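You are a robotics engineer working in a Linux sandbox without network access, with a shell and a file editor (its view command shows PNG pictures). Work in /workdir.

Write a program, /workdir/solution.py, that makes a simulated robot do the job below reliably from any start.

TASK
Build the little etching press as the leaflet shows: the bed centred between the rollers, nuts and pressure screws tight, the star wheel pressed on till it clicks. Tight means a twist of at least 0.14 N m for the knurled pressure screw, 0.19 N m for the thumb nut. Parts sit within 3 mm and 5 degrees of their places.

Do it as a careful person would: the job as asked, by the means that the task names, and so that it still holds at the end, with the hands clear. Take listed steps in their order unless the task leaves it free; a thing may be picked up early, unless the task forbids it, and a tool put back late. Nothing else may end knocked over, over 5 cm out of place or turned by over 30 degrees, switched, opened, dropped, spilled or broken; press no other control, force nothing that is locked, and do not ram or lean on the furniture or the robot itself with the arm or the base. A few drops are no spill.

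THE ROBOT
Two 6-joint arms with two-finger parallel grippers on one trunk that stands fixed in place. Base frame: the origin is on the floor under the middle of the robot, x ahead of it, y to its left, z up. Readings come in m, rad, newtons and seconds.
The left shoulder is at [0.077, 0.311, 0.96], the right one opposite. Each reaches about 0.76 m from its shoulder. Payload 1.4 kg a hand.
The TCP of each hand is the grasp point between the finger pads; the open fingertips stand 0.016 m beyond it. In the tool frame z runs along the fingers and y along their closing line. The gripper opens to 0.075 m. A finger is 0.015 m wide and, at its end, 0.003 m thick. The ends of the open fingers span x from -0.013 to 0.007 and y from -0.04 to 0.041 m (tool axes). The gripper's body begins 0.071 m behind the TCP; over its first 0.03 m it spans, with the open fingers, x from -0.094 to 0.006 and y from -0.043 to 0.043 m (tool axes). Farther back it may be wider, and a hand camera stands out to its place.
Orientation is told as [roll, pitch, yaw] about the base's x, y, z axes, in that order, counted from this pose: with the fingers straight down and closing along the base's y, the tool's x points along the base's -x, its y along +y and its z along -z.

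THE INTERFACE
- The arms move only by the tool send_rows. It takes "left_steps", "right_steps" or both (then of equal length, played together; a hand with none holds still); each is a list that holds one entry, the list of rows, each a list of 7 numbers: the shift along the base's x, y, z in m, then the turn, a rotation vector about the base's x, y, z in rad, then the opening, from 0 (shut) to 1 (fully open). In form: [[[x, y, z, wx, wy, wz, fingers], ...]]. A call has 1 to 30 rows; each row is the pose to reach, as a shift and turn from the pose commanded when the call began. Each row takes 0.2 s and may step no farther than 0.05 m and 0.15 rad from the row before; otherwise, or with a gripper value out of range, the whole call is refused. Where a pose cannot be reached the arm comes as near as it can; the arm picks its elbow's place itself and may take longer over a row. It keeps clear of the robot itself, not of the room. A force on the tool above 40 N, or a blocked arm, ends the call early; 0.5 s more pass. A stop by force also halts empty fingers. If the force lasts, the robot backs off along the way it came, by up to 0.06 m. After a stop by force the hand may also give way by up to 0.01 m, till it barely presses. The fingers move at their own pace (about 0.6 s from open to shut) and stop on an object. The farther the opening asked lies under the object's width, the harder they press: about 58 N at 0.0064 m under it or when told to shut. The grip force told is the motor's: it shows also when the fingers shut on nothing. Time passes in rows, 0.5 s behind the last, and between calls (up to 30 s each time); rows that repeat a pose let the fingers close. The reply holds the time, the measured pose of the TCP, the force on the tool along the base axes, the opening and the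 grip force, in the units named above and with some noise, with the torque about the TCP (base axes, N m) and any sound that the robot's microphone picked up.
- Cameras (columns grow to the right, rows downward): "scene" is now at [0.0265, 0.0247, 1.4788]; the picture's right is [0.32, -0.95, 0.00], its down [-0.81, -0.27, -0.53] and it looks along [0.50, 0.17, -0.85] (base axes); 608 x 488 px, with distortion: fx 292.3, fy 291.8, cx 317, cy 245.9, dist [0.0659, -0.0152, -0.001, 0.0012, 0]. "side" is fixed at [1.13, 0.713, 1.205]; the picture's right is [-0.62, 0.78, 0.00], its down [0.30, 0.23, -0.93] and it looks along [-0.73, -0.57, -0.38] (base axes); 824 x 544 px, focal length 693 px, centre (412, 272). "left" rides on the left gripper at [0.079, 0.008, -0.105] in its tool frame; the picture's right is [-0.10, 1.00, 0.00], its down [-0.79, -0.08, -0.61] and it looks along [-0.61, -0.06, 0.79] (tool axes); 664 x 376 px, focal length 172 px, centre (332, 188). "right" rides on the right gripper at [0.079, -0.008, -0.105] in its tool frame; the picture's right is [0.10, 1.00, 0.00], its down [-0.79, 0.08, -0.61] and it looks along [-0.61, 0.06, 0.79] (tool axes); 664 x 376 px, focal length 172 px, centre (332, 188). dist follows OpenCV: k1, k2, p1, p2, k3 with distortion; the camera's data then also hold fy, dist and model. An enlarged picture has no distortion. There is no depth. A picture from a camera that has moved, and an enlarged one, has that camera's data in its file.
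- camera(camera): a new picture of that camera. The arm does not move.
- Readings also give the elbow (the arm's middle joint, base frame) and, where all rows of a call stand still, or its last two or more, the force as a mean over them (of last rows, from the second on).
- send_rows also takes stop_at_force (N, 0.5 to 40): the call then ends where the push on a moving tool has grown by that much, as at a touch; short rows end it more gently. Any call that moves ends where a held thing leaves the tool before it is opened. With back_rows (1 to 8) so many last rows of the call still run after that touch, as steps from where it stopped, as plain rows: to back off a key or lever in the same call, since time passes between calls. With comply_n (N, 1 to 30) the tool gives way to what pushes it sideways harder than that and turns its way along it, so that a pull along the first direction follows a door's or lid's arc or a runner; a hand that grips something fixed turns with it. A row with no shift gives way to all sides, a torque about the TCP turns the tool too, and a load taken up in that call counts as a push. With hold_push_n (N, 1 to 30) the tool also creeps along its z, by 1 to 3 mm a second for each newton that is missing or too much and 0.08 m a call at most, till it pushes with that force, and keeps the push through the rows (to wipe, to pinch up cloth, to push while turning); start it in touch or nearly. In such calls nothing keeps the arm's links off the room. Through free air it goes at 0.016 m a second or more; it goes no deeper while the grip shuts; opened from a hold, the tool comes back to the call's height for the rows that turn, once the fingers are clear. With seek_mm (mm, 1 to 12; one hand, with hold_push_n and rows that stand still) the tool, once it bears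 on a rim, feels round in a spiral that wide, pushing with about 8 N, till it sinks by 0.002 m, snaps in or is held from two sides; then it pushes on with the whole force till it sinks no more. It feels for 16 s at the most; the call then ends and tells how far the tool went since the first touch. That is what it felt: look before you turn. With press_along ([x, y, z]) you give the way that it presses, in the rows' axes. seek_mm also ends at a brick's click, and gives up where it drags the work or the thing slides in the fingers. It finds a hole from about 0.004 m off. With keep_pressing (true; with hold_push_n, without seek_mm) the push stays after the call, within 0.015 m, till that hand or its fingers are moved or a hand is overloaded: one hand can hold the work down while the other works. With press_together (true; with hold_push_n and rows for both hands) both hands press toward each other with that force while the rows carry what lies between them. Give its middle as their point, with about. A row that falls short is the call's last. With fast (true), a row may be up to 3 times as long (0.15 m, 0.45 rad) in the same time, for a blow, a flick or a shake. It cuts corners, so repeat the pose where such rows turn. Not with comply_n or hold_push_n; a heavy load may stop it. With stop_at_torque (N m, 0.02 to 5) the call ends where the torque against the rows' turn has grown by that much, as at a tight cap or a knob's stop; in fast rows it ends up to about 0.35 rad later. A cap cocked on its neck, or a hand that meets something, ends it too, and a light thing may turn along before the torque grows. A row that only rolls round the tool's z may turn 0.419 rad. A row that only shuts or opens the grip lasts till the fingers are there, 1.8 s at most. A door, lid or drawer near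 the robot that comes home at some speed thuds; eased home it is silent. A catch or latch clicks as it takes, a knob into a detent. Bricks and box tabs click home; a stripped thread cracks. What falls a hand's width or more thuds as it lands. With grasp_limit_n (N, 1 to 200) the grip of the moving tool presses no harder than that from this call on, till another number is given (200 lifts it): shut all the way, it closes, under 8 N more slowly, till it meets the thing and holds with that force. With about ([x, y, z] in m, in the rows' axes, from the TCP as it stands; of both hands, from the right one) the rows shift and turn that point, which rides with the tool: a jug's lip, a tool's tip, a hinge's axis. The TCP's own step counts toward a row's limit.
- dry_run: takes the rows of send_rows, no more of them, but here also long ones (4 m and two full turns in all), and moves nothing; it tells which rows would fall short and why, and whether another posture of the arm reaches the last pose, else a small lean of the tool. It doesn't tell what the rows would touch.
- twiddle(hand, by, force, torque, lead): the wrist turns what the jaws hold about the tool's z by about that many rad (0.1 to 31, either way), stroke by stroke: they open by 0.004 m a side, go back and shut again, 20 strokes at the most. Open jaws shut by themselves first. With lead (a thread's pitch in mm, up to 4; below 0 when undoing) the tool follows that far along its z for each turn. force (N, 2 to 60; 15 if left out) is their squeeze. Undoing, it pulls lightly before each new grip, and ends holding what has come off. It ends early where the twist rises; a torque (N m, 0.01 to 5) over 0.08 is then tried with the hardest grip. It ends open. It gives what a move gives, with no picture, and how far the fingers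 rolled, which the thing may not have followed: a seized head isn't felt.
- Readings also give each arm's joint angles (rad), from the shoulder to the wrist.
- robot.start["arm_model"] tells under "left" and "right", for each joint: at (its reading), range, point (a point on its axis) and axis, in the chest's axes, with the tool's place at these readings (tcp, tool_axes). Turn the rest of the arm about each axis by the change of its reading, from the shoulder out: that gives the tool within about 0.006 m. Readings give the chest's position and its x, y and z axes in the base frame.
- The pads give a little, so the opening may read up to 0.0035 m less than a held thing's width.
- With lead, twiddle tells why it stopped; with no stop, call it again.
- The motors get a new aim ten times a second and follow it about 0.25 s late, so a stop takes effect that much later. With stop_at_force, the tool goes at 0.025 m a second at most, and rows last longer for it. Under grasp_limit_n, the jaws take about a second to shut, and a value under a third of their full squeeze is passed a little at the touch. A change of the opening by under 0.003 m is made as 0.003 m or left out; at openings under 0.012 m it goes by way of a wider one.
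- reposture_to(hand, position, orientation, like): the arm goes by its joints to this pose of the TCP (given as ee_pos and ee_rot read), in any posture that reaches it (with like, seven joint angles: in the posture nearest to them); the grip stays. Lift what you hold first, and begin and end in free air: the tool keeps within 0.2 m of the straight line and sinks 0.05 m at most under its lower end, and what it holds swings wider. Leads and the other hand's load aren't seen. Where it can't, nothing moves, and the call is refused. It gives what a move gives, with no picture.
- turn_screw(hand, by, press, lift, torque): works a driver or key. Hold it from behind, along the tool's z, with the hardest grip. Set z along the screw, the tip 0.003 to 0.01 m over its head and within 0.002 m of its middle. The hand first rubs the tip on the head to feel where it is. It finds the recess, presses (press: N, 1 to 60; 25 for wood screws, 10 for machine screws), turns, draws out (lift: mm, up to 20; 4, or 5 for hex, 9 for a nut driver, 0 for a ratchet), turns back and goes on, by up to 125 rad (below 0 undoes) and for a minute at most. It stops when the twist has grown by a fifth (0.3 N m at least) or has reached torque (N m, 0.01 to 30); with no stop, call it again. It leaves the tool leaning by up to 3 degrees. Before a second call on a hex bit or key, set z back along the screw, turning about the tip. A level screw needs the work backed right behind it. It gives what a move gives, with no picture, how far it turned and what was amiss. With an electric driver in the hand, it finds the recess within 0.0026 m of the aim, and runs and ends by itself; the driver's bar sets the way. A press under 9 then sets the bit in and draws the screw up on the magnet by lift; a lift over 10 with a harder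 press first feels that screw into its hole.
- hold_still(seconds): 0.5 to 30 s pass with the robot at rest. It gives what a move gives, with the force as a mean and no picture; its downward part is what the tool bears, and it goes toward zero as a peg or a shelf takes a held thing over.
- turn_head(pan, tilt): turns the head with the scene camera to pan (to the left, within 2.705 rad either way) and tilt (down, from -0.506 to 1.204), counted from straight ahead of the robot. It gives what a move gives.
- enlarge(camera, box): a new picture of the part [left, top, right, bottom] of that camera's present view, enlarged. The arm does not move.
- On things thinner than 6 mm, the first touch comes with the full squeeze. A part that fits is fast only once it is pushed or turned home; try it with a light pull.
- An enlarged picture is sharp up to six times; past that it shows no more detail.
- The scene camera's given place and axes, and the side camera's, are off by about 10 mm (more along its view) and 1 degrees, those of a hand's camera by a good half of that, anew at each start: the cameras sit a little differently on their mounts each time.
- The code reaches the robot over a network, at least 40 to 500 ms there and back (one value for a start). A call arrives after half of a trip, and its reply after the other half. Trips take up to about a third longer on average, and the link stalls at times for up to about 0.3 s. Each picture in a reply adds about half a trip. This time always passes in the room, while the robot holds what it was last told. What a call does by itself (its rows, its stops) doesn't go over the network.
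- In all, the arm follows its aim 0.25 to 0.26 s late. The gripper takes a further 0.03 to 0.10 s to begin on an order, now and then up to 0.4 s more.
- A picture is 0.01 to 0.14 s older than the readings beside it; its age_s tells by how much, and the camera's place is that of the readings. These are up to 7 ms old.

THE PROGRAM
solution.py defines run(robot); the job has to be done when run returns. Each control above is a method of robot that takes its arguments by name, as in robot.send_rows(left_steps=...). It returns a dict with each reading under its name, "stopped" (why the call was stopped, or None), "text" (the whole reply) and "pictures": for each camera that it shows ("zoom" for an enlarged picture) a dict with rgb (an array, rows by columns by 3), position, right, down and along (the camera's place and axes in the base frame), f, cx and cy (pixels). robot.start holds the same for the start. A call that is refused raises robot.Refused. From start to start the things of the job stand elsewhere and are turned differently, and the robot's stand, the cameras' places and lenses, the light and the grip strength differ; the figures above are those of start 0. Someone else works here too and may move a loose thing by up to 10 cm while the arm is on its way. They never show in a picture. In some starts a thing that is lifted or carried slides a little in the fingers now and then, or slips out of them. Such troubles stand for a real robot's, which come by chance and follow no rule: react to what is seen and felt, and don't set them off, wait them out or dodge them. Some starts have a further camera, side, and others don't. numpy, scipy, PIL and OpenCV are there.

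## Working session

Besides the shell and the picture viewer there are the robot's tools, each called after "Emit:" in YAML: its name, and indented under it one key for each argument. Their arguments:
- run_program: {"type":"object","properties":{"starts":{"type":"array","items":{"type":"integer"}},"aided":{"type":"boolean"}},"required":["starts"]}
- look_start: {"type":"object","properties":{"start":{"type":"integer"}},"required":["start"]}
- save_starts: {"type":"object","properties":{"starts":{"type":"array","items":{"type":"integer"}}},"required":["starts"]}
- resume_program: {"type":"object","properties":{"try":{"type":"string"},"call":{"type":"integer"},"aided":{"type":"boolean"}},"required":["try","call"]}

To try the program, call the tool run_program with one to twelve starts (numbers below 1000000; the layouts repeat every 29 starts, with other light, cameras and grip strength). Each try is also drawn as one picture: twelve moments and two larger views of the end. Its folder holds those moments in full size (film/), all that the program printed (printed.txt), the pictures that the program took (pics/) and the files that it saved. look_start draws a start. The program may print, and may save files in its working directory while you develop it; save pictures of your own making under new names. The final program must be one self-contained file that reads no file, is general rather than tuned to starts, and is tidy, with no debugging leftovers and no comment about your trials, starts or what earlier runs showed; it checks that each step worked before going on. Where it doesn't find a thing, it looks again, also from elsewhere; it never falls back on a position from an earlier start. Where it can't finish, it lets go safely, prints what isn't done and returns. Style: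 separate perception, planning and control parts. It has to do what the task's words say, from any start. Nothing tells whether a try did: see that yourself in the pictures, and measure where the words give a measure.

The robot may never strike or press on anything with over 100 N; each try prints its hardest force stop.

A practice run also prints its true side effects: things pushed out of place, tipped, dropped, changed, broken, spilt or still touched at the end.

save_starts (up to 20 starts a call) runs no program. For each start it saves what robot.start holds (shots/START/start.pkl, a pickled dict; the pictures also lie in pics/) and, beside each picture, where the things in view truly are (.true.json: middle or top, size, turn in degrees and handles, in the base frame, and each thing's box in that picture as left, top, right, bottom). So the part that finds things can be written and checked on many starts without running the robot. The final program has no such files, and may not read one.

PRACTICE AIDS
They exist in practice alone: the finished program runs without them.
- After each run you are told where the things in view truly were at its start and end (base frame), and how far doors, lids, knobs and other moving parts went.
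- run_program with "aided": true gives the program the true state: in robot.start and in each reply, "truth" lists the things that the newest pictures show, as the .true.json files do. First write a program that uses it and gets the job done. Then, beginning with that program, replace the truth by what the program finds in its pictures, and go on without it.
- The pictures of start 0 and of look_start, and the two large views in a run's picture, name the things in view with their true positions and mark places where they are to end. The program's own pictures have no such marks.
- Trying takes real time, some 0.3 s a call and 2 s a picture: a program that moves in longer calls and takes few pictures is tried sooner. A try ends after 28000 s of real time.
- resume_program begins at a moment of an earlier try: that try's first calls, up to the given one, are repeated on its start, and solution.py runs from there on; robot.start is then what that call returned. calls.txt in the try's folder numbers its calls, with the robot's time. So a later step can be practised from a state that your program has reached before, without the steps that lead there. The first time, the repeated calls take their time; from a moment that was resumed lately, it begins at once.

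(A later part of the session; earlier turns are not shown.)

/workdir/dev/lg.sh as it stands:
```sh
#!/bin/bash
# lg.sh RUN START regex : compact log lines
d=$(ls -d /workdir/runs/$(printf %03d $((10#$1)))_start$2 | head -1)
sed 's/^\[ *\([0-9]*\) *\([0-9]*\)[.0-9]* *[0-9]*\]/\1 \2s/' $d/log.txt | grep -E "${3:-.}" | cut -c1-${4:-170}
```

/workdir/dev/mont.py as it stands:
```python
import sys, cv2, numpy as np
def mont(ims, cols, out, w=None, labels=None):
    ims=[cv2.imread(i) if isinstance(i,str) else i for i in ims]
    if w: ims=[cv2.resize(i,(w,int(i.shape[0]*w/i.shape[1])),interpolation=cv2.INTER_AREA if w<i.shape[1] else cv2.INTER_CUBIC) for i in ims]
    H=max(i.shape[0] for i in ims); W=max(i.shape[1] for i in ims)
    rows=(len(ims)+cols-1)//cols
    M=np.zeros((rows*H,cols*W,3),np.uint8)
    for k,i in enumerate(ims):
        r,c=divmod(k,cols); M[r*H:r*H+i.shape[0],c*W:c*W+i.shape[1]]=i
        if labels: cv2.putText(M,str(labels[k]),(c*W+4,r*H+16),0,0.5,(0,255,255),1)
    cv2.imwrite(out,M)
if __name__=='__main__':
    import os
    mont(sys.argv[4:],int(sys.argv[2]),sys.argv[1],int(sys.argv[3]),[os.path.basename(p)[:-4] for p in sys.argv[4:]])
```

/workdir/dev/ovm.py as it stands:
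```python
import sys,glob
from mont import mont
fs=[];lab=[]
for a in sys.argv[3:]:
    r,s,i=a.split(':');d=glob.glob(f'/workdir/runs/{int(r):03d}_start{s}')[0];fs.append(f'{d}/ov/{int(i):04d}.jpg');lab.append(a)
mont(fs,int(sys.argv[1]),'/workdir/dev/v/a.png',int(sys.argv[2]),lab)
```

Emit:
run_program:
  starts: [0,1,9,17]
  aided: true

```text
start 0: the program crashed; ended at 373 s after 250 calls; force stops 0; side effects: mp nut1 is still touched; picture: runs/040_start0/film.png
truly, at the start (base frame, m): press stand middle [0.424, 0.134, 0.825], turned 95.0 degrees; long drive roller middle [0.345, 0.425, 0.765], turned 6.0 degrees; short pressure roller middle [0.422, 0.432, 0.765], turned 167.0 degrees; press bed middle [0.495, 0.295, 0.751], turned -90.0 degrees; bearing block middle [0.317, -0.131, 0.754], turned -45.0 degrees; bridge middle [0.649, 0.407, 0.748], turned -15.0 degrees; bearing block middle [0.497, -0.239, 0.754], turned -16.0 degrees; bridge middle [0.523, 0.562, 0.748], turned 83.0 degrees; knurled pressure screw middle [0.611, -0.204, 0.768], turned -98.0 degrees; thumb nut middle [0.388, -0.128, 0.747], turned -110.0 degrees; thumb nut middle [0.37, -0.072, 0.747], turned -68.0 degrees; knurled pressure screw middle [0.603, -0.263, 0.768], turned -98.0 degrees; thumb nut middle [0.426, -0.184, 0.747], turned -81.0 degrees; thumb nut middle [0.439, -0.259, 0.747], turned -118.0 degrees; star wheel middle [0.511, -0.046, 0.754], turned -39.0 degrees; roller cradle middle [0.384, 0.435, 0.747], turned -94.0 degrees
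truly, at the end (base frame, m): press stand middle [0.348, 0.177, 0.829], turned 142.0 degrees; long drive roller middle [0.345, 0.425, 0.765], turned 31.0 degrees; short pressure roller middle [0.422, 0.432, 0.765], turned 170.0 degrees; press bed middle [0.492, 0.329, 0.751], turned -97.0 degrees; bearing block middle [0.317, -0.131, 0.754], turned -45.0 degrees; bridge middle [0.649, 0.407, 0.748], turned -15.0 degrees; bearing block middle [0.497, -0.239, 0.754], turned -16.0 degrees; bridge middle [0.523, 0.562, 0.748], turned 83.0 degrees; knurled pressure screw middle [0.611, -0.204, 0.768], turned -98.0 degrees; thumb nut middle [0.388, -0.128, 0.747], turned -110.0 degrees; thumb nut middle [0.334, 0.245, 0.923], turned 0.0 degrees; knurled pressure screw middle [0.603, -0.263, 0.768], turned -98.0 degrees; thumb nut middle [0.426, -0.184, 0.747], turned -81.0 degrees; thumb nut middle [0.439, -0.259, 0.747], turned -118.0 degrees; star wheel middle [0.511, -0.046, 0.754], turned -39.0 degrees; roller cradle middle [0.384, 0.435, 0.747], turned -94.0 degrees
Traceback (most recent call last):
  File "solution.py", line 3, in run
    def run(robot): harness.main(robot)
                    ~~~~~~~~~~~~^^^^^^^
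  File "/workdir/dev/harness.py", line 117, in main
    import exp;return exp.main(old)
                      ~~~~~~~~^^^^^
  File "/workdir/dev/exp.py", line 27, in main
    w.draw_back(arm,seat,stand);stand=w.seen_stand(arm)
                                      ~~~~~~~~~~~~^^^^^
  File "/workdir/src/l_worker.py", line 153, in seen_stand
    raise Mishap("the stand is not where it was")
core.Mishap: the stand is not where it was

start 1: the program ran to its end; ended at 486 s after 357 calls; force stops 0; side effects: mp nut1 is still touched; picture: runs/040_start1/film.png
truly, at the start (base frame, m): press stand middle [0.525, 0.059, 0.825], turned -91.0 degrees; long drive roller middle [0.382, 0.363, 0.765], turned -11.0 degrees; short pressure roller middle [0.457, 0.347, 0.765], turned 150.0 degrees; press bed middle [0.486, 0.197, 0.751], turned -90.0 degrees; bearing block middle [0.328, -0.046, 0.754], turned 11.0 degrees; bridge middle [0.586, 0.511, 0.748], turned 154.0 degrees; bearing block middle [0.329, -0.405, 0.754], turned 56.0 degrees; bridge middle [0.615, 0.369, 0.748], turned -118.0 degrees; knurled pressure screw middle [0.578, -0.316, 0.768], turned -75.0 degrees; thumb nut middle [0.453, -0.193, 0.747], turned -99.0 degrees; thumb nut middle [0.355, -0.234, 0.747], turned -109.0 degrees; knurled pressure screw middle [0.593, -0.374, 0.768], turned -75.0 degrees; thumb nut middle [0.449, -0.27, 0.747], turned -60.0 degrees; thumb nut middle [0.517, -0.387, 0.747], turned 121.0 degrees; star wheel middle [0.57, -0.184, 0.754], turned -63.0 degrees; roller cradle middle [0.422, 0.361, 0.747], turned -111.0 degrees
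truly, at the end (base frame, m): press stand middle [0.522, 0.067, 0.825], turned -87.0 degrees; long drive roller middle [0.382, 0.363, 0.765], turned -11.0 degrees; short pressure roller middle [0.457, 0.347, 0.765], turned 150.0 degrees; press bed middle [0.486, 0.197, 0.751], turned -90.0 degrees; bearing block middle [0.328, -0.046, 0.754], turned 11.0 degrees; bridge middle [0.586, 0.511, 0.748], turned 154.0 degrees; bearing block middle [0.329, -0.405, 0.754], turned 56.0 degrees; bridge middle [0.615, 0.369, 0.748], turned -118.0 degrees; knurled pressure screw middle [0.578, -0.316, 0.768], turned -75.0 degrees; thumb nut middle [0.453, -0.193, 0.747], turned -99.0 degrees; thumb nut middle [0.562, 0.128, 0.915], turned -43.0 degrees; knurled pressure screw middle [0.593, -0.374, 0.768], turned -75.0 degrees; thumb nut middle [0.449, -0.27, 0.747], turned -60.0 degrees; thumb nut middle [0.517, -0.387, 0.747], turned 121.0 degrees; star wheel middle [0.57, -0.184, 0.754], turned -63.0 degrees; leaflet middle [0.796, -0.046, 0.873], turned -89.0 degrees

start 9: the program crashed; ended at 313 s after 212 calls; force stops 0; side effects: mp nut1 is still touched; picture: runs/040_start9/film.png
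truly, at the start (base frame, m): press stand middle [0.579, 0.079, 0.825], turned -85.0 degrees; long drive roller middle [0.388, 0.402, 0.765], turned 12.0 degrees; short pressure roller middle [0.463, 0.415, 0.765], turned 172.0 degrees; press bed middle [0.515, 0.232, 0.751], turned -88.0 degrees; bearing block middle [0.378, 0.037, 0.754], turned -92.0 degrees; bridge middle [0.768, 0.449, 0.748], turned -104.0 degrees; bearing block middle [0.371, -0.323, 0.754], turned 84.0 degrees; bridge middle [0.593, 0.475, 0.748], turned 39.0 degrees; knurled pressure screw middle [0.562, -0.208, 0.768], turned -80.0 degrees; thumb nut middle [0.465, -0.14, 0.747], turned 178.0 degrees; thumb nut middle [0.362, -0.207, 0.747], turned -97.0 degrees; knurled pressure screw middle [0.572, -0.267, 0.768], turned -80.0 degrees; thumb nut middle [0.429, -0.296, 0.747], turned -69.0 degrees; thumb nut middle [0.503, -0.267, 0.747], turned -70.0 degrees; star wheel middle [0.617, -0.098, 0.754], turned -1.0 degrees; roller cradle middle [0.425, 0.414, 0.747], turned -89.0 degrees
truly, at the end (base frame, m): press stand middle [0.564, 0.102, 0.825], turned -70.0 degrees; long drive roller middle [0.388, 0.402, 0.765], turned 12.0 degrees; short pressure roller middle [0.463, 0.415, 0.765], turned 172.0 degrees; press bed middle [0.513, 0.236, 0.751], turned -86.0 degrees; bearing block middle [0.378, 0.037, 0.754], turned -92.0 degrees; bridge middle [0.768, 0.449, 0.748], turned -104.0 degrees; bearing block middle [0.371, -0.323, 0.754], turned 84.0 degrees; bridge middle [0.593, 0.475, 0.748], turned 39.0 degrees; knurled pressure screw middle [0.562, -0.208, 0.768], turned -80.0 degrees; thumb nut middle [0.465, -0.14, 0.747], turned 178.0 degrees; thumb nut middle [0.585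, 0.172, 0.915], turned -44.0 degrees; knurled pressure screw middle [0.572, -0.267, 0.768], turned -80.0 degrees; thumb nut middle [0.429, -0.296, 0.747], turned -69.0 degrees; thumb nut middle [0.503, -0.267, 0.747], turned -70.0 degrees; star wheel middle [0.617, -0.098, 0.754], turned -1.0 degrees; leaflet middle [0.844, 0.028, 0.873], turned -87.0 degrees
Traceback (most recent call last):
  File "solution.py", line 3, in run
    def run(robot): harness.main(robot)
                    ~~~~~~~~~~~~^^^^^^^
  File "/workdir/dev/harness.py", line 117, in main
    import exp;return exp.main(old)
                      ~~~~~~~~^^^^^
  File "/workdir/dev/exp.py", line 27, in main
    w.draw_back(arm,seat,stand);stand=w.seen_stand(arm)
                                      ~~~~~~~~~~~~^^^^^
  File "/workdir/src/l_worker.py", line 153, in seen_stand
    raise Mishap("the stand is not where it was")
core.Mishap: the stand is not where it was

start 17: the program ran to its end; ended at 531 s after 389 calls; force stops 0; side effects: mp nut0 is still touched; picture: runs/040_start17/film.png
truly, at the start (base frame, m): press stand middle [0.584, -0.02, 0.825], turned -97.0 degrees; long drive roller middle [0.49, 0.316, 0.765], turned 9.0 degrees; short pressure roller middle [0.566, 0.326, 0.765], turned 169.0 degrees; press bed middle [0.527, 0.159, 0.751], turned -94.0 degrees; bearing block middle [0.423, -0.099, 0.754], turned 33.0 degrees; bridge middle [0.735, 0.446, 0.748], turned 25.0 degrees; bearing block middle [0.489, -0.197, 0.754], turned 125.0 degrees; bridge middle [0.786, 0.306, 0.748], turned 77.0 degrees; knurled pressure screw middle [0.696, -0.372, 0.768], turned -96.0 degrees; thumb nut middle [0.462, -0.327, 0.747], turned -117.0 degrees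; thumb nut middle [0.513, -0.299, 0.747], turned -98.0 degrees; knurled pressure screw middle [0.689, -0.431, 0.768], turned -96.0 degrees; thumb nut middle [0.561, -0.423, 0.747], turned -96.0 degrees; thumb nut middle [0.414, -0.354, 0.747], turned -103.0 degrees; star wheel middle [0.664, -0.239, 0.754], turned -39.0 degrees; roller cradle middle [0.528, 0.327, 0.747], turned -91.0 degrees
truly, at the end (base frame, m): press stand middle [0.582, -0.027, 0.825], turned -101.0 degrees; long drive roller middle [0.49, 0.316, 0.765], turned 9.0 degrees; short pressure roller middle [0.566, 0.326, 0.765], turned 169.0 degrees; press bed middle [0.527, 0.159, 0.751], turned -94.0 degrees; bearing block middle [0.423, -0.099, 0.754], turned 33.0 degrees; bridge middle [0.735, 0.446, 0.748], turned 25.0 degrees; bearing block middle [0.489, -0.197, 0.754], turned 125.0 degrees; bridge middle [0.786, 0.306, 0.748], turned 77.0 degrees; knurled pressure screw middle [0.696, -0.372, 0.768], turned -96.0 degrees; thumb nut middle [0.614, -0.093, 0.927], turned -78.0 degrees; thumb nut middle [0.513, -0.299, 0.747], turned -98.0 degrees; knurled pressure screw middle [0.689, -0.431, 0.768], turned -96.0 degrees; thumb nut middle [0.561, -0.423, 0.747], turned -96.0 degrees; thumb nut middle [0.414, -0.354, 0.747], turned -103.0 degrees; star wheel middle [0.664, -0.239, 0.754], turned -39.0 degrees; leaflet middle [0.875, 0.018, 0.873], turned -92.0 degrees
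```

```bash
cd /workdir/dev; for s in 0 1 9 17; do echo; echo == $s; ./lg.sh 40 $s 'EXP |MOVED' 200 | cut -d' ' -f3- | sed 's/EXP *//; s/\] \[.*/]/; s/MOVED press stand.*/MV/; s/,//g;s/before//;s/00 / /' | tr '\n' ' ' | sed 's/\(sweep\|seek\|shake\)/\n\1/g'; done; ./lg.sh 40 1 TEXT 260 | head -4;  ./lg.sh 40 0 TEXT 260 | head -4
```

```text
== 0
MV 
sweep 1.5  [2.3 -0.3 5.7] 1 [2.1 -0.6 5.5] -1 [1.7 -0.7 5.8] 
seek 1.5  [1.9 -0.3 5.6] [2.2 -0.4 5.7] 
shake 1.5  [2.2 -0.4 5.5] [2.2 -0.5 5.1] [2.5 -0.1 5.1] MV MV MV MV MV MV MV MV MV MV MV MV 
sweep -1.5  [2.1 -0.6 5.5] MV 1 [2.3 -1.0 4.9] MV -1 [1.8 -0.8 5.4] MV MV MV MV MV MV MV MV MV MV MV MV MV 
seek -1.5  [-1.0 -0.2 7.3] [1.3 -1.2 5.6] MV MV MV MV 
shake -1.5  [0.3 -0.5 6.9] [1.7 -0.9 5.3] MV [-0.1 -0.5 6.4] MV 
== 1
MV 
sweep 1.5  [1.4 -0.6 8.7] 1 [5.5 -1.2 9.0] -1 [-1.2 -0.1 7.6] 
seek 1.5  [1.6 -0.6 8.9] [2.6 -0.6 8.6] 
shake 1.5  [0.9 0.2 8.1] [4.8 -0.9 8.6] MV [-1.2 0.1 6.3] 
sweep -1.5  [-0.7 -0.3 6.4] 1 [-0.0 -0.0 6.6] -1 [-1.0 -0.1 6.5] 
seek -1.5  [-0.9 0.1 6.4] [-1.0 -0.2 6.4] 
shake -1.5  [-0.9 -0.2 6.3] [-1.0 -0.1 6.6] [-1.4 0.0 6.5] 
sweep 2.2  [2.1 0.1 8.7] 1 [6.9 -0.6 8.6] -1 [-1.4 -0.1 7.6] 
seek 2.2  [2.0 -0.2 8.4] [5.0 -0.8 8.8] 
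shake 2.2  [2.5 0.6 8.5] [4.7 -0.6 8.8] [0.0 0.0 5.9] 
sweep -2.2  [-2.4 -0.5 8.4] 1 [-0.2 -0.1 6.0] -1 [-1.6 0.1 6.5] 
seek -2.2  [0.2 0.1 6.1] [0.4 0.3 6.2] 
shake -2.2  [-2.1 0.6 8.2] MV [0.2 0.2 6.1] [-1.1 0.1 5.4] 
sweep 1.2  [1.6 -1.0 8.4] 1 [7.1 -2.4 8.9] -1 [0.4 0.1 7.7] 
seek 1.2  [0.0 0.3 5.2] [0.3 0.3 6.0] 
shake 1.2  [-0.1 0.3 5.9] [-1.0 0.0 6.5] [-0.4 -0.1 6.2] 
sweep -1.2  [-0.0 -0.0 5.9] 1 [-0.2 -0.1 6.0] -1 [-0.2 0.1 5.8] MV 
seek -1.2  [-0.3 0.3 6.0] [-2.1 0.0 6.4] 
shake -1.2  [-0.5 0.0 6.1] [0.0 -0.1 6.2] [-0.1 -0.0 6.5] MV 
== 9
MV 
sweep 1.5  [1.1 -0.3 8.3] 1 [4.9 -1.8 8.3] -1 [-1.3 0.2 6.1] 
seek 1.5  [3.7 -0.8 8.8] [-0.7 0.0 6.6] 
shake 1.5  [2.8 -0.3 8.6] [4.4 -0.8 8.5] [2.1 -1.6 8.5] 
sweep -1.5  [-0.6 -0.1 6.1] 1 [0.4 0.0 6.1] -1 [-1.0 0.1 6.3] MV 
seek -1.5  [-0.3 -0.2 6.1] [-0.7 0.3 6.2] MV MV MV MV MV 
shake -1.5  [-2.0 1.3 7.0] [-0.4 -0.3 5.9] MV [-0.9 0.0 6.3] MV 
== 17
MV 
sweep 1.5  [2.1 1.5 8.5] 1 [6.3 4.9 8.4] -1 [-0.1 -0.2 6.5] 
seek 1.5  [0.9 1.5 8.2] [-0.4 0.1 6.2] 
shake 1.5  [1.3 0.9 8.5] [3.4 2.0 8.5] [-0.7 -0.7 7.4] 
sweep -1.5  [0.2 0.2 6.6] 1 [-0.1 0.2 6.2] -1 [-0.4 -0.8 6.4] MV 
seek -1.5  [0.9 1.3 8.9] [-0.4 -0.3 6.2] 
shake -1.5  [-0.1 0.1 6.2] [-0.6 0.0 6.1] [-0.5 -0.2 5.9] 
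sweep 2.2  [2.0 1.6 8.1] 1 [5.7 3.8 8.2] -1 [-0.1 -0.3 6.4] 
seek 2.2  [1.4 1.6 8.5] [-0.4 -0.1 6.1] 
shake 2.2  [1.3 1.0 8.2] [4.0 4.2 8.6] [-0.9 -0.6 8.1] 
sweep -2.2  [-0.6 -2.0 8.2] 1 [-0.3 -0.3 6.3] -1 [-0.4 -0.8 6.3] MV 
seek -2.2  [-0.2 -0.1 6.2] [-0.2 -0.2 6.4] 
shake -2.2  [-1.3 -1.4 8.4] [-0.6 -0.1 6.5] [-0.4 -0.2 6.3] 
sweep 1.2  [-0.3 -0.3 6.4] 1 [-0.8 -0.4 6.3] -1 [-0.6 -0.3 6.5] 
seek 1.2  [1.1 1.0 8.5] [-0.4 -0.3 6.0] 
shake 1.2  [-0.3 -0.1 7.0] [-0.5 -0.3 7.6] [-0.5 -0.1 6.1] MV 
sweep -1.2  [-0.1 -0.1 6.4] 1 [-0.4 -0.4 6.3] -1 [-0.6 -0.4 6.1] 
seek -1.2  [-0.7 -0.4 6.4] [-0.6 -0.2 6.4] 
shake -1.2  [-0.5 -0.4 6.3] [-0.7 -0.6 6.3] [-0.7 -0.1 6.4] 4 7s TEXT taken
115 152s TEXT the left tool went since the first touch: [0.0002, -0.0004, 0.0]
115 152s EXPTEXT 
159 214s TEXT the left tool went since the first touch: [0.0, 0.0, -0.0001]
4 7s TEXT taken
105 156s TEXT the left tool went since the first touch: [0.0, 0.0, -0.0001]
105 156s EXPTEXT 
220 331s TEXT the left tool went since the first touch: [0.0029, 0.0008, 0.001]
```

```bash
cd /workdir/dev; echo released > flags.txt; ./lg.sh 39 13 . 130 | awk '$1>=1079 && $1<=1112' | cut -d' ' -f1,3- | grep -v "close\|dip [13]"; echo ...; ./lg.sh 39 13 . 150 | awk '$1>=1150 && $1<=1200' | cut -d' ' -f1,3- | grep -v "lying.*scene [^p]\|dip [13]"; awk '$1>=1081 && $1<=1096' ../runs/039_start13/moves.txt | tr -s ' ' | cut -c1-170;  ./lg.sh 39 13 'TRUTH' 150 | tail -4
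```

```text
1079 take 0.000 [-0.7, 0.3, 0.5, -1.2, -5.2, -3.4] [0.4, 1.4, 1.0]
1081 lying 390 right pressure screw 0.68 e49 f380 [674.1, -208.8, 742.2] 0.0
1081 take 0.000 [-0.3, -0.3, 0.5, -1.2, -5.2, -3.4] [0.4, 1.4, 1.0]
1082 width 0.028 [0.0, 0.2, -0.5]
1083 lifted [-0.2, 1.0, -0.0, 0.3, 1.0, -1.0] [-0.2, 0.9, -0.9] [0.02, 0.01, 0.01] [2.15, -0.23, -1.45, 2.61, 2.16, 0.03]
1084 bring ease 1.107
1086 track 392 right 0.68 n328 f225 innov [0.8, -0.2, 1.6, 0.4, -2.5, -0.6] resid [0.6, -0.0, 1.1, 0.7, -1.7, -0.5]
1087 line [-3.1, 3.2, 8.6, 14.8, 1.8, 9.4]
1090   -> [0.4, 0.5, 0.0, 6.1, -0.0, -6.2]
1091 line [0.3, 3.4, 1.5, 103.6, -58.8, -3.4]
1094   -> [-2.5, -1.9, -0.7, 60.2, -42.8, 14.3]
1095 line [-2.7, -2.0, -0.8, 62.7, -45.3, 14.3]
1097   -> [-3.1, -2.5, -1.2, 68.0, -25.2, -18.3]
1098 dip 0 [-3.5, -2.6, 16.8, 66.2, -22.3, -17.8] [-1.3, -1.1, 0.9]
1101 down [0.2, 3.1, 13.8, 16.7, -15.1, 5.3] [-1.6, -2.0, 7.0]
1102 seen [5.2, 3.1, 17.4, 20.3, -16.7, 3.5]
1104 line [1.5, 0.3, -4.2, 12.2, -9.9, 7.1]
1110   -> [-1.2, -1.9, -2.4, 14.5, 1.0, -0.3]
1111 line [-3.5, -1.6, -2.8, 17.7, -0.5, 1.4]
...
1151 down [2.6, 3.7, 16.0, 18.0, -17.3, 8.5] [2.3, 1.0, 4.7]
1152 close 415 right pressure screw 0.70 n282 f412 [0.3, -0.4, 0.5, -4.6, -14.2, -2.3]
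1152 close 416 right  0.64 n276 f412 [-0.8, 1.2, -1.8, 0.6, 2.1, 0.7]
1152 seen [3.2, 2.8, 18.3, 27.4, -28.4, 7.8]
1154 close 417 right pressure screw 0.67 n273 f400 [0.1, -0.4, -0.1, -7.4, 2.3, -2.4]
1154 close 418 right  0.65 n266 f400 [-1.5, -1.1, -1.3, -0.3, -0.0, 0.5]
1154 line [6.7, 5.5, -2.7, 25.1, -23.6, 9.4]
1160   -> [4.9, 4.6, -4.0, 31.3, -2.6, -12.3]
1161 dip 0 [5.7, 7.9, 8.4, 35.7, 1.3, -4.0] [-2.3, -1.1, 6.4]
1162 close 419 right pressure screw 0.69 n243 f442 [-2.6, -0.7, 0.7, -23.8, 90.1, -0.4]
1162 close 420 right  0.62 n283 f442 [1.5, -0.4, 0.7, -0.4, 0.5, -0.1]
1162 seen [2.7, 6.0, 8.3, -44.6, 46.6, -3.0]
1166 TRUTH released [([0.615, 0.088, 0.921], -12.0, 10)] F [1.4, 2.2, 5.2] M [0.01, -0.06, 0.01] w 0.0369 0.100
1166 TRANSFER pressure screw left 0.917  None tilt 60.000
1169 lying 421 left pressure screw 0.43 e-5 f383 [616.5, 81.8, 896.4] -6.2
1169 MISHAP the pressure screw is not where it was
1169 SNAPSHOT mishap1169 call 1169
1173 track 422 scene 0.74 n404 f1202 innov [0.1, 0.1, -0.2, 0.1, -0.0, 0.3] resid [-0.0, 0.0, -0.0, 0.0, 0.0, 0.0]
1177 lying 423 scene pressure screw 0.29 e-25 f1676 [216.5, -234.2, 741.3] 0.0
1185 lying 424 left pressure screw 0.18 e-16 f330 [681.7, 351.6, 741.9] 0.0
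1187 lying 425 left pressure screw 0.17 e-56 f374 [512.6, -17.5, 741.3] 0.0
1190 lying 426 right pressure screw 0.40 e-2 f312 [550.4, 32.6, 741.4] 0.0
1193 lying 427 left pressure screw 0.50 e3 f370 [583.8, -527.8, 742.2] 0.0
1193 lying 428 left pressure screw 0.70 e7 f370 [593.4, -651.6, 742.3] 0.0
1194 lying 429 left pressure screw 0.40 e-7 f1035 [583.7, -653.9, 741.3] 0.0
1195 lying 430 left pressure screw 0.26 e-32 f1034 [582.5, -523.0, 743.4] 0.0
1198 lying 431 right pressure screw 0.89 e40 f320 [703.4, -258.3, 739.7] 0.0
1198 lying 432 right pressure screw 0.00 e-0 f320 [638.8, -185.8, 748.4] 0.0
1198 lying 433 right pressure screw 0.00 e-0 f320 [452.7, -193.1, 741.3] 0.0
1082 r 4 0 q 168 959 1551 -417 1574 -27 | step 0 0 0 0 0 0 | err 0 -1 -1 -0 -1 1 | bias -0 0 3 6 -1 1
1083 r 7 1 q 169 864 1542 -314 1575 -27 | step -1 -94 -7 101 -1 -0 | err 2 -0 -1 3 2 0 | bias -0 1 4 5 -1 1
1085 r 14 1 q 537 956 813 317 1210 -220 | step 366 105 -740 632 -358 -192 | err 3 -13 11 -1 -7 -1 | bias -1 2 2 5 0 1
1088 r 4 1 q 535 961 836 294 1227 -228 | step -2 4 22 -22 13 -8 | err -1 2 1 -1 4 0 | bias -0 2 2 6 -1 1
1089 r 2 1 q 536 960 837 292 1215 -233 | step 0 0 0 0 -11 -8 | err 1 -2 1 -2 -1 3 | bias -0 2 2 6 -1 0
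1090 r 2 1 q 536 962 830 298 1227 -220 | step 0 0 0 0 12 13 | err 0 2 -7 6 -1 -1 | bias -0 2 2 6 -0 0
1092 r 2 1 q 535 974 798 363 1225 -252 | step 0 15 -47 76 0 -34 | err -1 -3 14 -10 -1 2 | bias -0 3 -2 9 -0 -0
1093 r 2 1 q 535 989 760 397 1224 -252 | step 0 20 -52 40 0 0 | err 0 -5 15 -6 -1 -1 | bias -0 4 -6 11 -0 -0
1094 r 2 1 q 536 992 746 402 1225 -255 | step 0 0 0 -7 0 -3 | err 0 3 -14 12 1 1 | bias -0 4 -6 7 -0 -0
1096 r 2 1 q 536 991 749 401 1224 -255 | step 0 0 0 5 0 0 | err 1 -1 3 -6 -1 0 | bias -0 4 -6 9 -0 -0
987 1376s TRUTH released [([0.569, 0.088, 0.915], -100.0, 0)] F [-2.4, -2.5, -0.8] M [0.02, -0.05, -0.03] w 0.0329 0.000
1166 1667s TRUTH released [([0.615, 0.088, 0.921], -12.0, 10)] F [1.4, 2.2, 5.2] M [0.01, -0.06, 0.01] w 0.0369 0.100
1397 2070s TRUTH released [([0.613, 0.085, 0.921], -7.0, 0)] F [2.5, 0.6, -1.0] M [0.03, 0.0, 0.04] w 0.0367 0.100
1520 2238s TRUTH released [([0.624, 0.201, 0.921], -35.0, 0)] F [1.2, -0.7, -0.4] M [0.02, 0.0, -0.02] w 0.0368 0.000
```

```bash
cd /workdir/dev; ./lg.sh 39 13 close 130 | awk '$1>=1079 && $1<=1104' | cut -d' ' -f1,3-; ./lg.sh 39 13 . 130 | awk '$1>=1200 && $1<=1310' | cut -d' ' -f1,3- | grep -v "lying.* 0\.[0-5]\|dip [13]" | head -40; python ovm.py 3 530 39:13:393 39:13:395 39:13:399 39:13:419 39:13:421 39:13:422
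```

```text
1080 close 389 right pressure screw 0.76 n243 f463 [-5.9, -0.8, -1.3, -6.9, -5.4, 22.9]
1084 close 391 right pressure screw 0.67 n312 f461 [-0.2, -0.2, 0.4, -7.9, 33.5, 0.2]
1087 close 393 right pressure screw 0.71 n221 f343 [1.1, 0.1, -0.1, 4.8, -9.0, -0.3]
1087 close 394 right  0.70 n292 f343 [0.2, -0.1, 0.2, -0.0, -1.8, 0.7]
1091 close 395 right pressure screw 0.74 n266 f395 [1.9, 0.4, 0.8, 21.9, -112.2, -6.5]
1091 close 396 right  0.68 n310 f395 [1.0, -1.1, -0.7, 0.8, 0.3, -3.0]
1095 close 397 right pressure screw 0.72 n286 f419 [-0.0, -0.1, 0.0, 0.0, -2.8, -1.2]
1095 close 398 right  0.66 n318 f419 [0.4, -0.1, 0.0, -1.0, -0.5, -0.1]
1102 close 399 right pressure screw 0.71 n270 f431 [-0.1, -0.1, 0.0, -0.5, 2.9, -1.3]
1102 close 400 right  0.69 n290 f431 [-5.9, -1.1, -3.9, -6.0, 3.5, 1.7]
1104 close 401 right pressure screw 0.73 n261 f400 [0.1, -0.1, -0.0, -3.4, 3.3, -2.3]
1104 close 402 right  0.65 n295 f400 [1.4, 0.9, 2.7, 1.0, -1.0, -2.0]
1218 TRANSFER pressure screw right 0.657  None tilt 60.000
1221 take 0.022 [12.3, -2.1, 4.4, 3.2, 18.8, -2.0] [0.9, -0.3, 0.9]
1222 close 439 right pressure screw 0.70 n262 f470 [-4.7, -3.1, 0.1, -5.3, 6.2, -2.0]
1227 take 0.000 [2.3, 0.2, 0.8, -0.4, 4.9, -0.7] [0.2, -0.7, 0.5]
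1228 close 440 right pressure screw 0.75 n254 f473 [0.4, 0.8, 0.4, -6.0, -5.0, 16.1]
1230 take 0.000 [-0.4, -0.1, 1.1, 0.3, -8.9, 3.4] [-0.3, 0.2, 0.7]
1231 width 0.028 [-0.6, 0.0, 0.3]
1232 lifted [3.1, 0.3, 1.3, 0.4, 5.0, -1.0] [-0.4, 1.1, -1.2] [-0.01, -0.04, 0.01] [0.84, 6.33, -1.74, 0.43, 0.82, -0.29]
1233 close 441 right pressure screw 0.66 n290 f463 [3.5, -0.2, 1.2, -3.9, 34.5, 0.1]
1233 bring ease 1.201
1235 track 442 right 0.70 n312 f242 innov [-1.6, 1.2, 1.4, 0.9, -1.6, 3.6] resid [-0.9, 0.8, 1.1, 1.0, -1.5, 2.5]
1236 close 443 right pressure screw 0.76 n202 f341 [3.3, 0.0, 1.0, -4.4, -138.0, 0.4]
1236 close 444 right  0.64 n276 f341 [-0.1, -0.4, 0.1, -1.1, -1.0, 0.9]
1236 line [14.7, -2.6, 14.9, 123.9, -105.5, -21.2]
1242   -> [4.1, -6.6, 2.9, 53.4, -30.4, 115.0]
1243 close 445 right pressure screw 0.68 n237 f431 [-0.1, -0.0, 0.0, 2.1, -0.4, 0.4]
1243 close 446 right  0.64 n304 f431 [-0.7, -0.0, -1.1, 0.7, 1.2, -0.1]
1243 line [4.7, -6.5, 4.1, 55.9, -25.9, 115.3]
1249   -> [-0.4, -10.1, 5.7, 24.8, -14.6, 97.1]
1250 close 447 right pressure screw 0.68 n265 f428 [-0.1, -0.0, -0.0, 4.4, 6.2, 0.1]
1250 close 448 right  0.64 n301 f428 [-0.1, 0.4, 0.7, 0.2, 0.2, -0.4]
1250 line [-0.4, -10.6, 5.0, 20.1, -9.9, 97.5]
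1256   -> [6.5, -1.3, 3.9, 83.5, -36.1, 174.6]
1257 close 449 right pressure screw 0.71 n255 f413 [-0.1, -0.1, -0.0, -1.3, -1.2, 0.3]
1257 close 450 right  0.64 n303 f413 [-2.9, -1.2, -2.8, -0.0, 1.7, 0.3]
1257 line [9.1, -0.3, 6.6, 82.0, -43.4, 174.1]
1263   -> [3.9, -2.0, 7.5, 50.9, -38.4, 133.2]
1264 close 451 right pressure screw 0.69 n243 f392 [0.2, 0.1, 0.0, 7.0, -1.2, 0.3]
1264 close 452 right  0.65 n310 f392 [2.0, 0.7, 1.6, -1.2, 0.3, 0.2]
1264 line [1.7, -2.6, 5.8, 56.8, -31.8, 133.3]
1270   -> [3.0, -2.2, 5.9, 56.8, -31.1, 121.0]
1271 dip 0 [5.1, -0.9, 26.5, 60.9, -34.1, 120.4] [-1.5, -2.0, 2.9]
1274 close 453 right pressure screw 0.73 n247 f400 [-0.1, 0.0, -0.1, 3.2, 14.5, 0.7]
1274 close 454 right  0.67 n297 f400 [-0.8, -0.6, -2.0, -1.2, 2.1, -0.2]
1274 seen [7.9, 1.6, 26.8, 55.0, -42.9, 123.3]
1276 close 455 right pressure screw 0.73 n226 f370 [-0.0, 0.0, -0.0, 2.1, 5.4, 0.4]
1276 close 456 right  0.65 n306 f370 [1.7, 0.6, 3.4, 1.5, -1.8, 0.9]
1276 line [7.7, 1.4, 5.8, 55.0, -49.2, 123.3]
1282   -> [3.2, -1.4, 5.1, 27.5, -22.1, 63.0]
1283 close 457 right pressure screw 0.67 n247 f397 [0.3, 0.1, 0.2, 6.3, -21.5, 0.1]
```

View /workdir/dev/v/a.png

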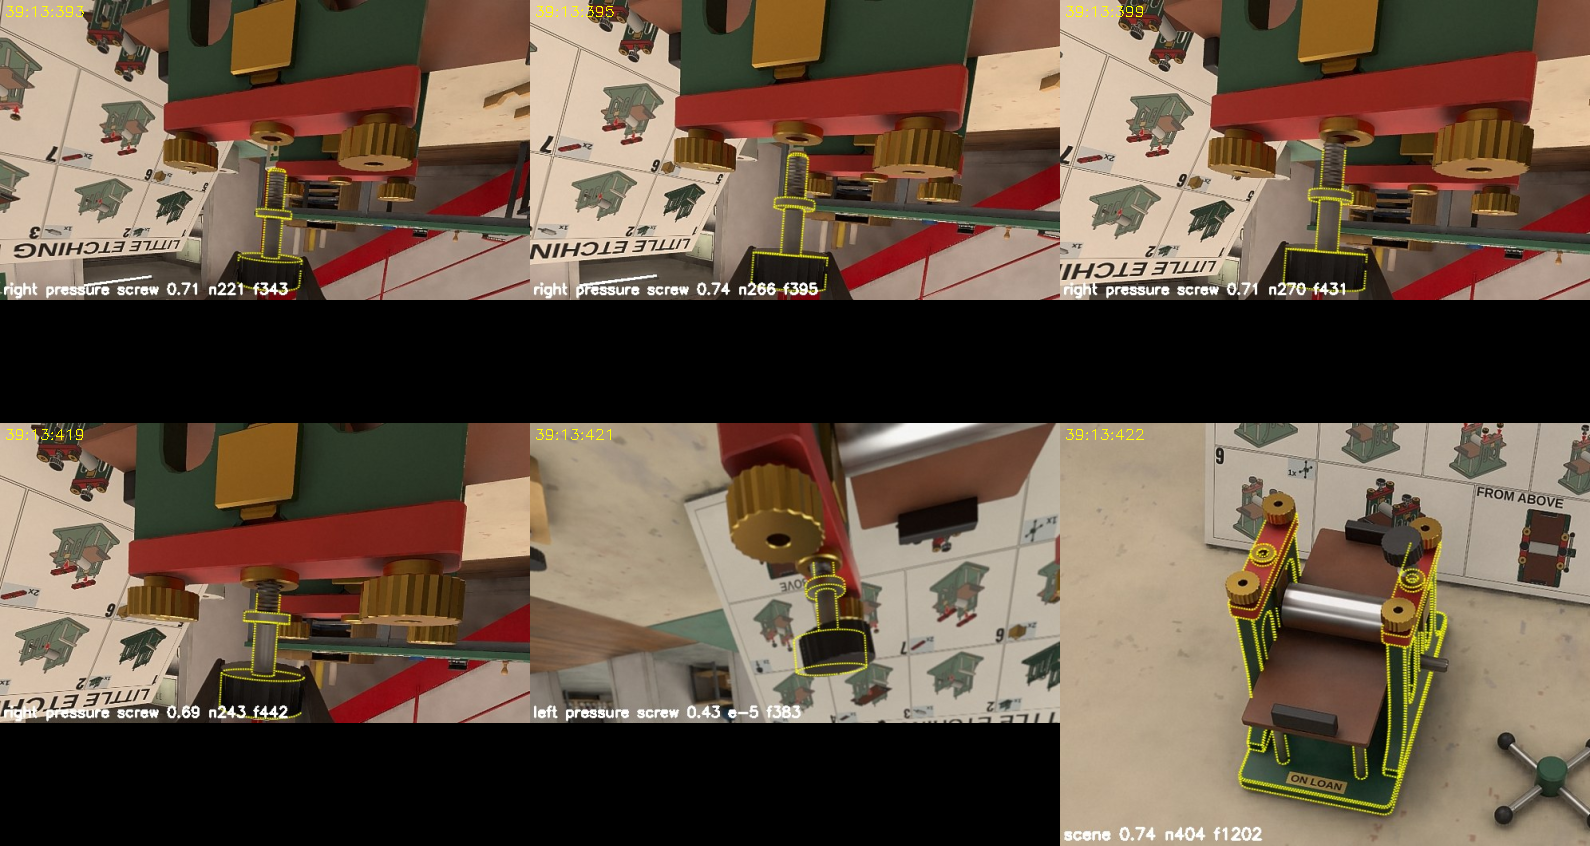

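```bash
cd /workdir/dev; python - <<'E'
import glob,re
for d in sorted(glob.glob('/workdir/runs/0*')):
    try: L=open(d+'/log.txt').readlines()
    except: continue
    n=0;out=[];held=False;cur='';t0=0
    for l in L:
        t=l[l.find(']')+2:].strip()
        try: tm=float(l[1:].split()[1])
        except: continue
        if t.startswith('TRANSFER'): cur=t.split(' left')[0].split(' right')[0].split()[-1];held=False
        if t.startswith('lifted'): n+=1;held=True;t0=tm;first=True
        if t.startswith(('stroke','seated','down','dip','enter')): held=False
        if 'left the tool' in t: out.append(f'DROP#{n}:{cur}@{tm-t0:.0f}s')
        m=re.match(r'close \d+ \w+ [a-z ]*[a-z] [\d.]+ n\d+ f\d+ (\[.*\])',t)
        if m and held:
            v=eval(m[1])
            if not first and (max(map(abs,v[:3]))>2.5 or abs(v[4])>70 and 'roller' not in cur): out.append(f'#{n}:{cur}({v[0]:.0f},{v[1]:.0f},{v[2]:.0f},{v[3]:.0f},{v[4]:.0f})')
            first=False
    if n>2: print(d[-12:],n,*out)
E
```

```text
/020_start17 8
s/030_start0 10
s/030_start1 14 #2:bed(-0,-1,-4,-27,11) #10:nut(-3,-0,1,12,28) DROP#12:screw@197s DROP#12:screw@306s DROP#12:screw@326s DROP#12:screw@374s DROP#12:screw@393s DROP#12:screw@411s DROP#12:screw@431s DROP#12:screw@473s DROP#12:screw@497s DROP#12:screw@515s DROP#12:screw@548s DROP#12:screw@575s DROP#12:screw@593s DROP#12:screw@650s DROP#12:screw@692s DROP#12:screw@733s DROP#12:screw@766s DROP#12:screw@816s DROP#12:screw@847s DROP#12:screw@865s DROP#12:screw@883s DROP#12:screw@924s DROP#12:screw@942s DROP#12:screw@986s DROP#12:screw@1011s DROP#12:screw@1107s DROP#12:screw@1195s DROP#12:screw@1267s DROP#12:screw@1285s DROP#12:screw@1373s DROP#12:screw@1391s DROP#12:screw@1408s DROP#12:screw@1434s DROP#12:screw@1460s #14:wheel(4,-0,-2,12,1) #14:wheel(-1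,-0,-5,-7,1) #14:wheel(-1,3,-5,-19,-0)
/030_start13 6 #6:bridge(-5,2,-3,5,76)
/030_start17 7
s/030_start8 11 #8:bridge(-2,2,-9,10,168)
s/035_start0 12
/035_start13 5 #5:bridge(-3,-1,0,-3,6) #5:bridge(4,-0,-5,-4,-91) #5:bridge(-6,-0,0,-6,1)
/035_start17 7
s/035_start3 14 #3:roller(-0,0,-4,-16,-1)
s/035_start8 12
s/039_start0 17 DROP#6:bridge@5s DROP#12:nut@2s
s/039_start1 15
/039_start13 15 #13:screw(2,0,1,22,-112) #14:screw(3,0,1,-4,-138)
/039_start17 18 #2:bed(0,-0,-3,-2,-23)
/039_start20 3 DROP#2:bed@54s
s/039_start9 16
```

```bash
cd /workdir; wc -l src/*.py; cat solution.py; cat dev/flags.txt; ls dev; ls runs | tail -12
```

```text
     9 src/_head.py
   212 src/a_geometry.py
   106 src/b_mesh.py
   178 src/c_parts.py
   184 src/d_edges.py
    75 src/e_calibration.py
   129 src/f_bench.py
   276 src/g_eyes.py
   138 src/h_room.py
   270 src/i_plans.py
   154 src/k_arm.py
   306 src/l_worker.py
   181 src/m_threads.py
    84 src/n_wheel.py
   112 src/o_job.py
  2414 total
import sys; sys.path.insert(0,'/workdir/dev')
import harness
def run(robot): harness.main(robot)
released
__pycache__
core.py
ed.py
entered.pkl
exp.py
f1.py
f2.py
flags.txt
h1.py
h2.py
h3.py
harness.py
kin0.py
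kin_data.pkl
layouts.py
lg.sh
lib0.py
m1.py
m10.py
m11.py
m12.py
m2.py
m3.py
m4.py
m5.py
m6.py
m7.py
m8.py
m9.py
mont.py
n1.py
n2.py
n3.py
n4.py
n5.py
off.py
ov.py
ovm.py
p1.py
p2.py
p3.py
p4.py
p5.py
pfit.py
plot.py
q1.py
q2.py
r1.py
resume.txt
shapes_p.py
show.py
st.py
stub.py
t1.py
t2.py
t3.py
t4.py
t5.py
t6.py
t7.py
v
vis.py
037_start0
038_start0
039_start0
039_start1
039_start13
039_start17
039_start20
039_start9
040_start0
040_start1
040_start17
040_start9
```

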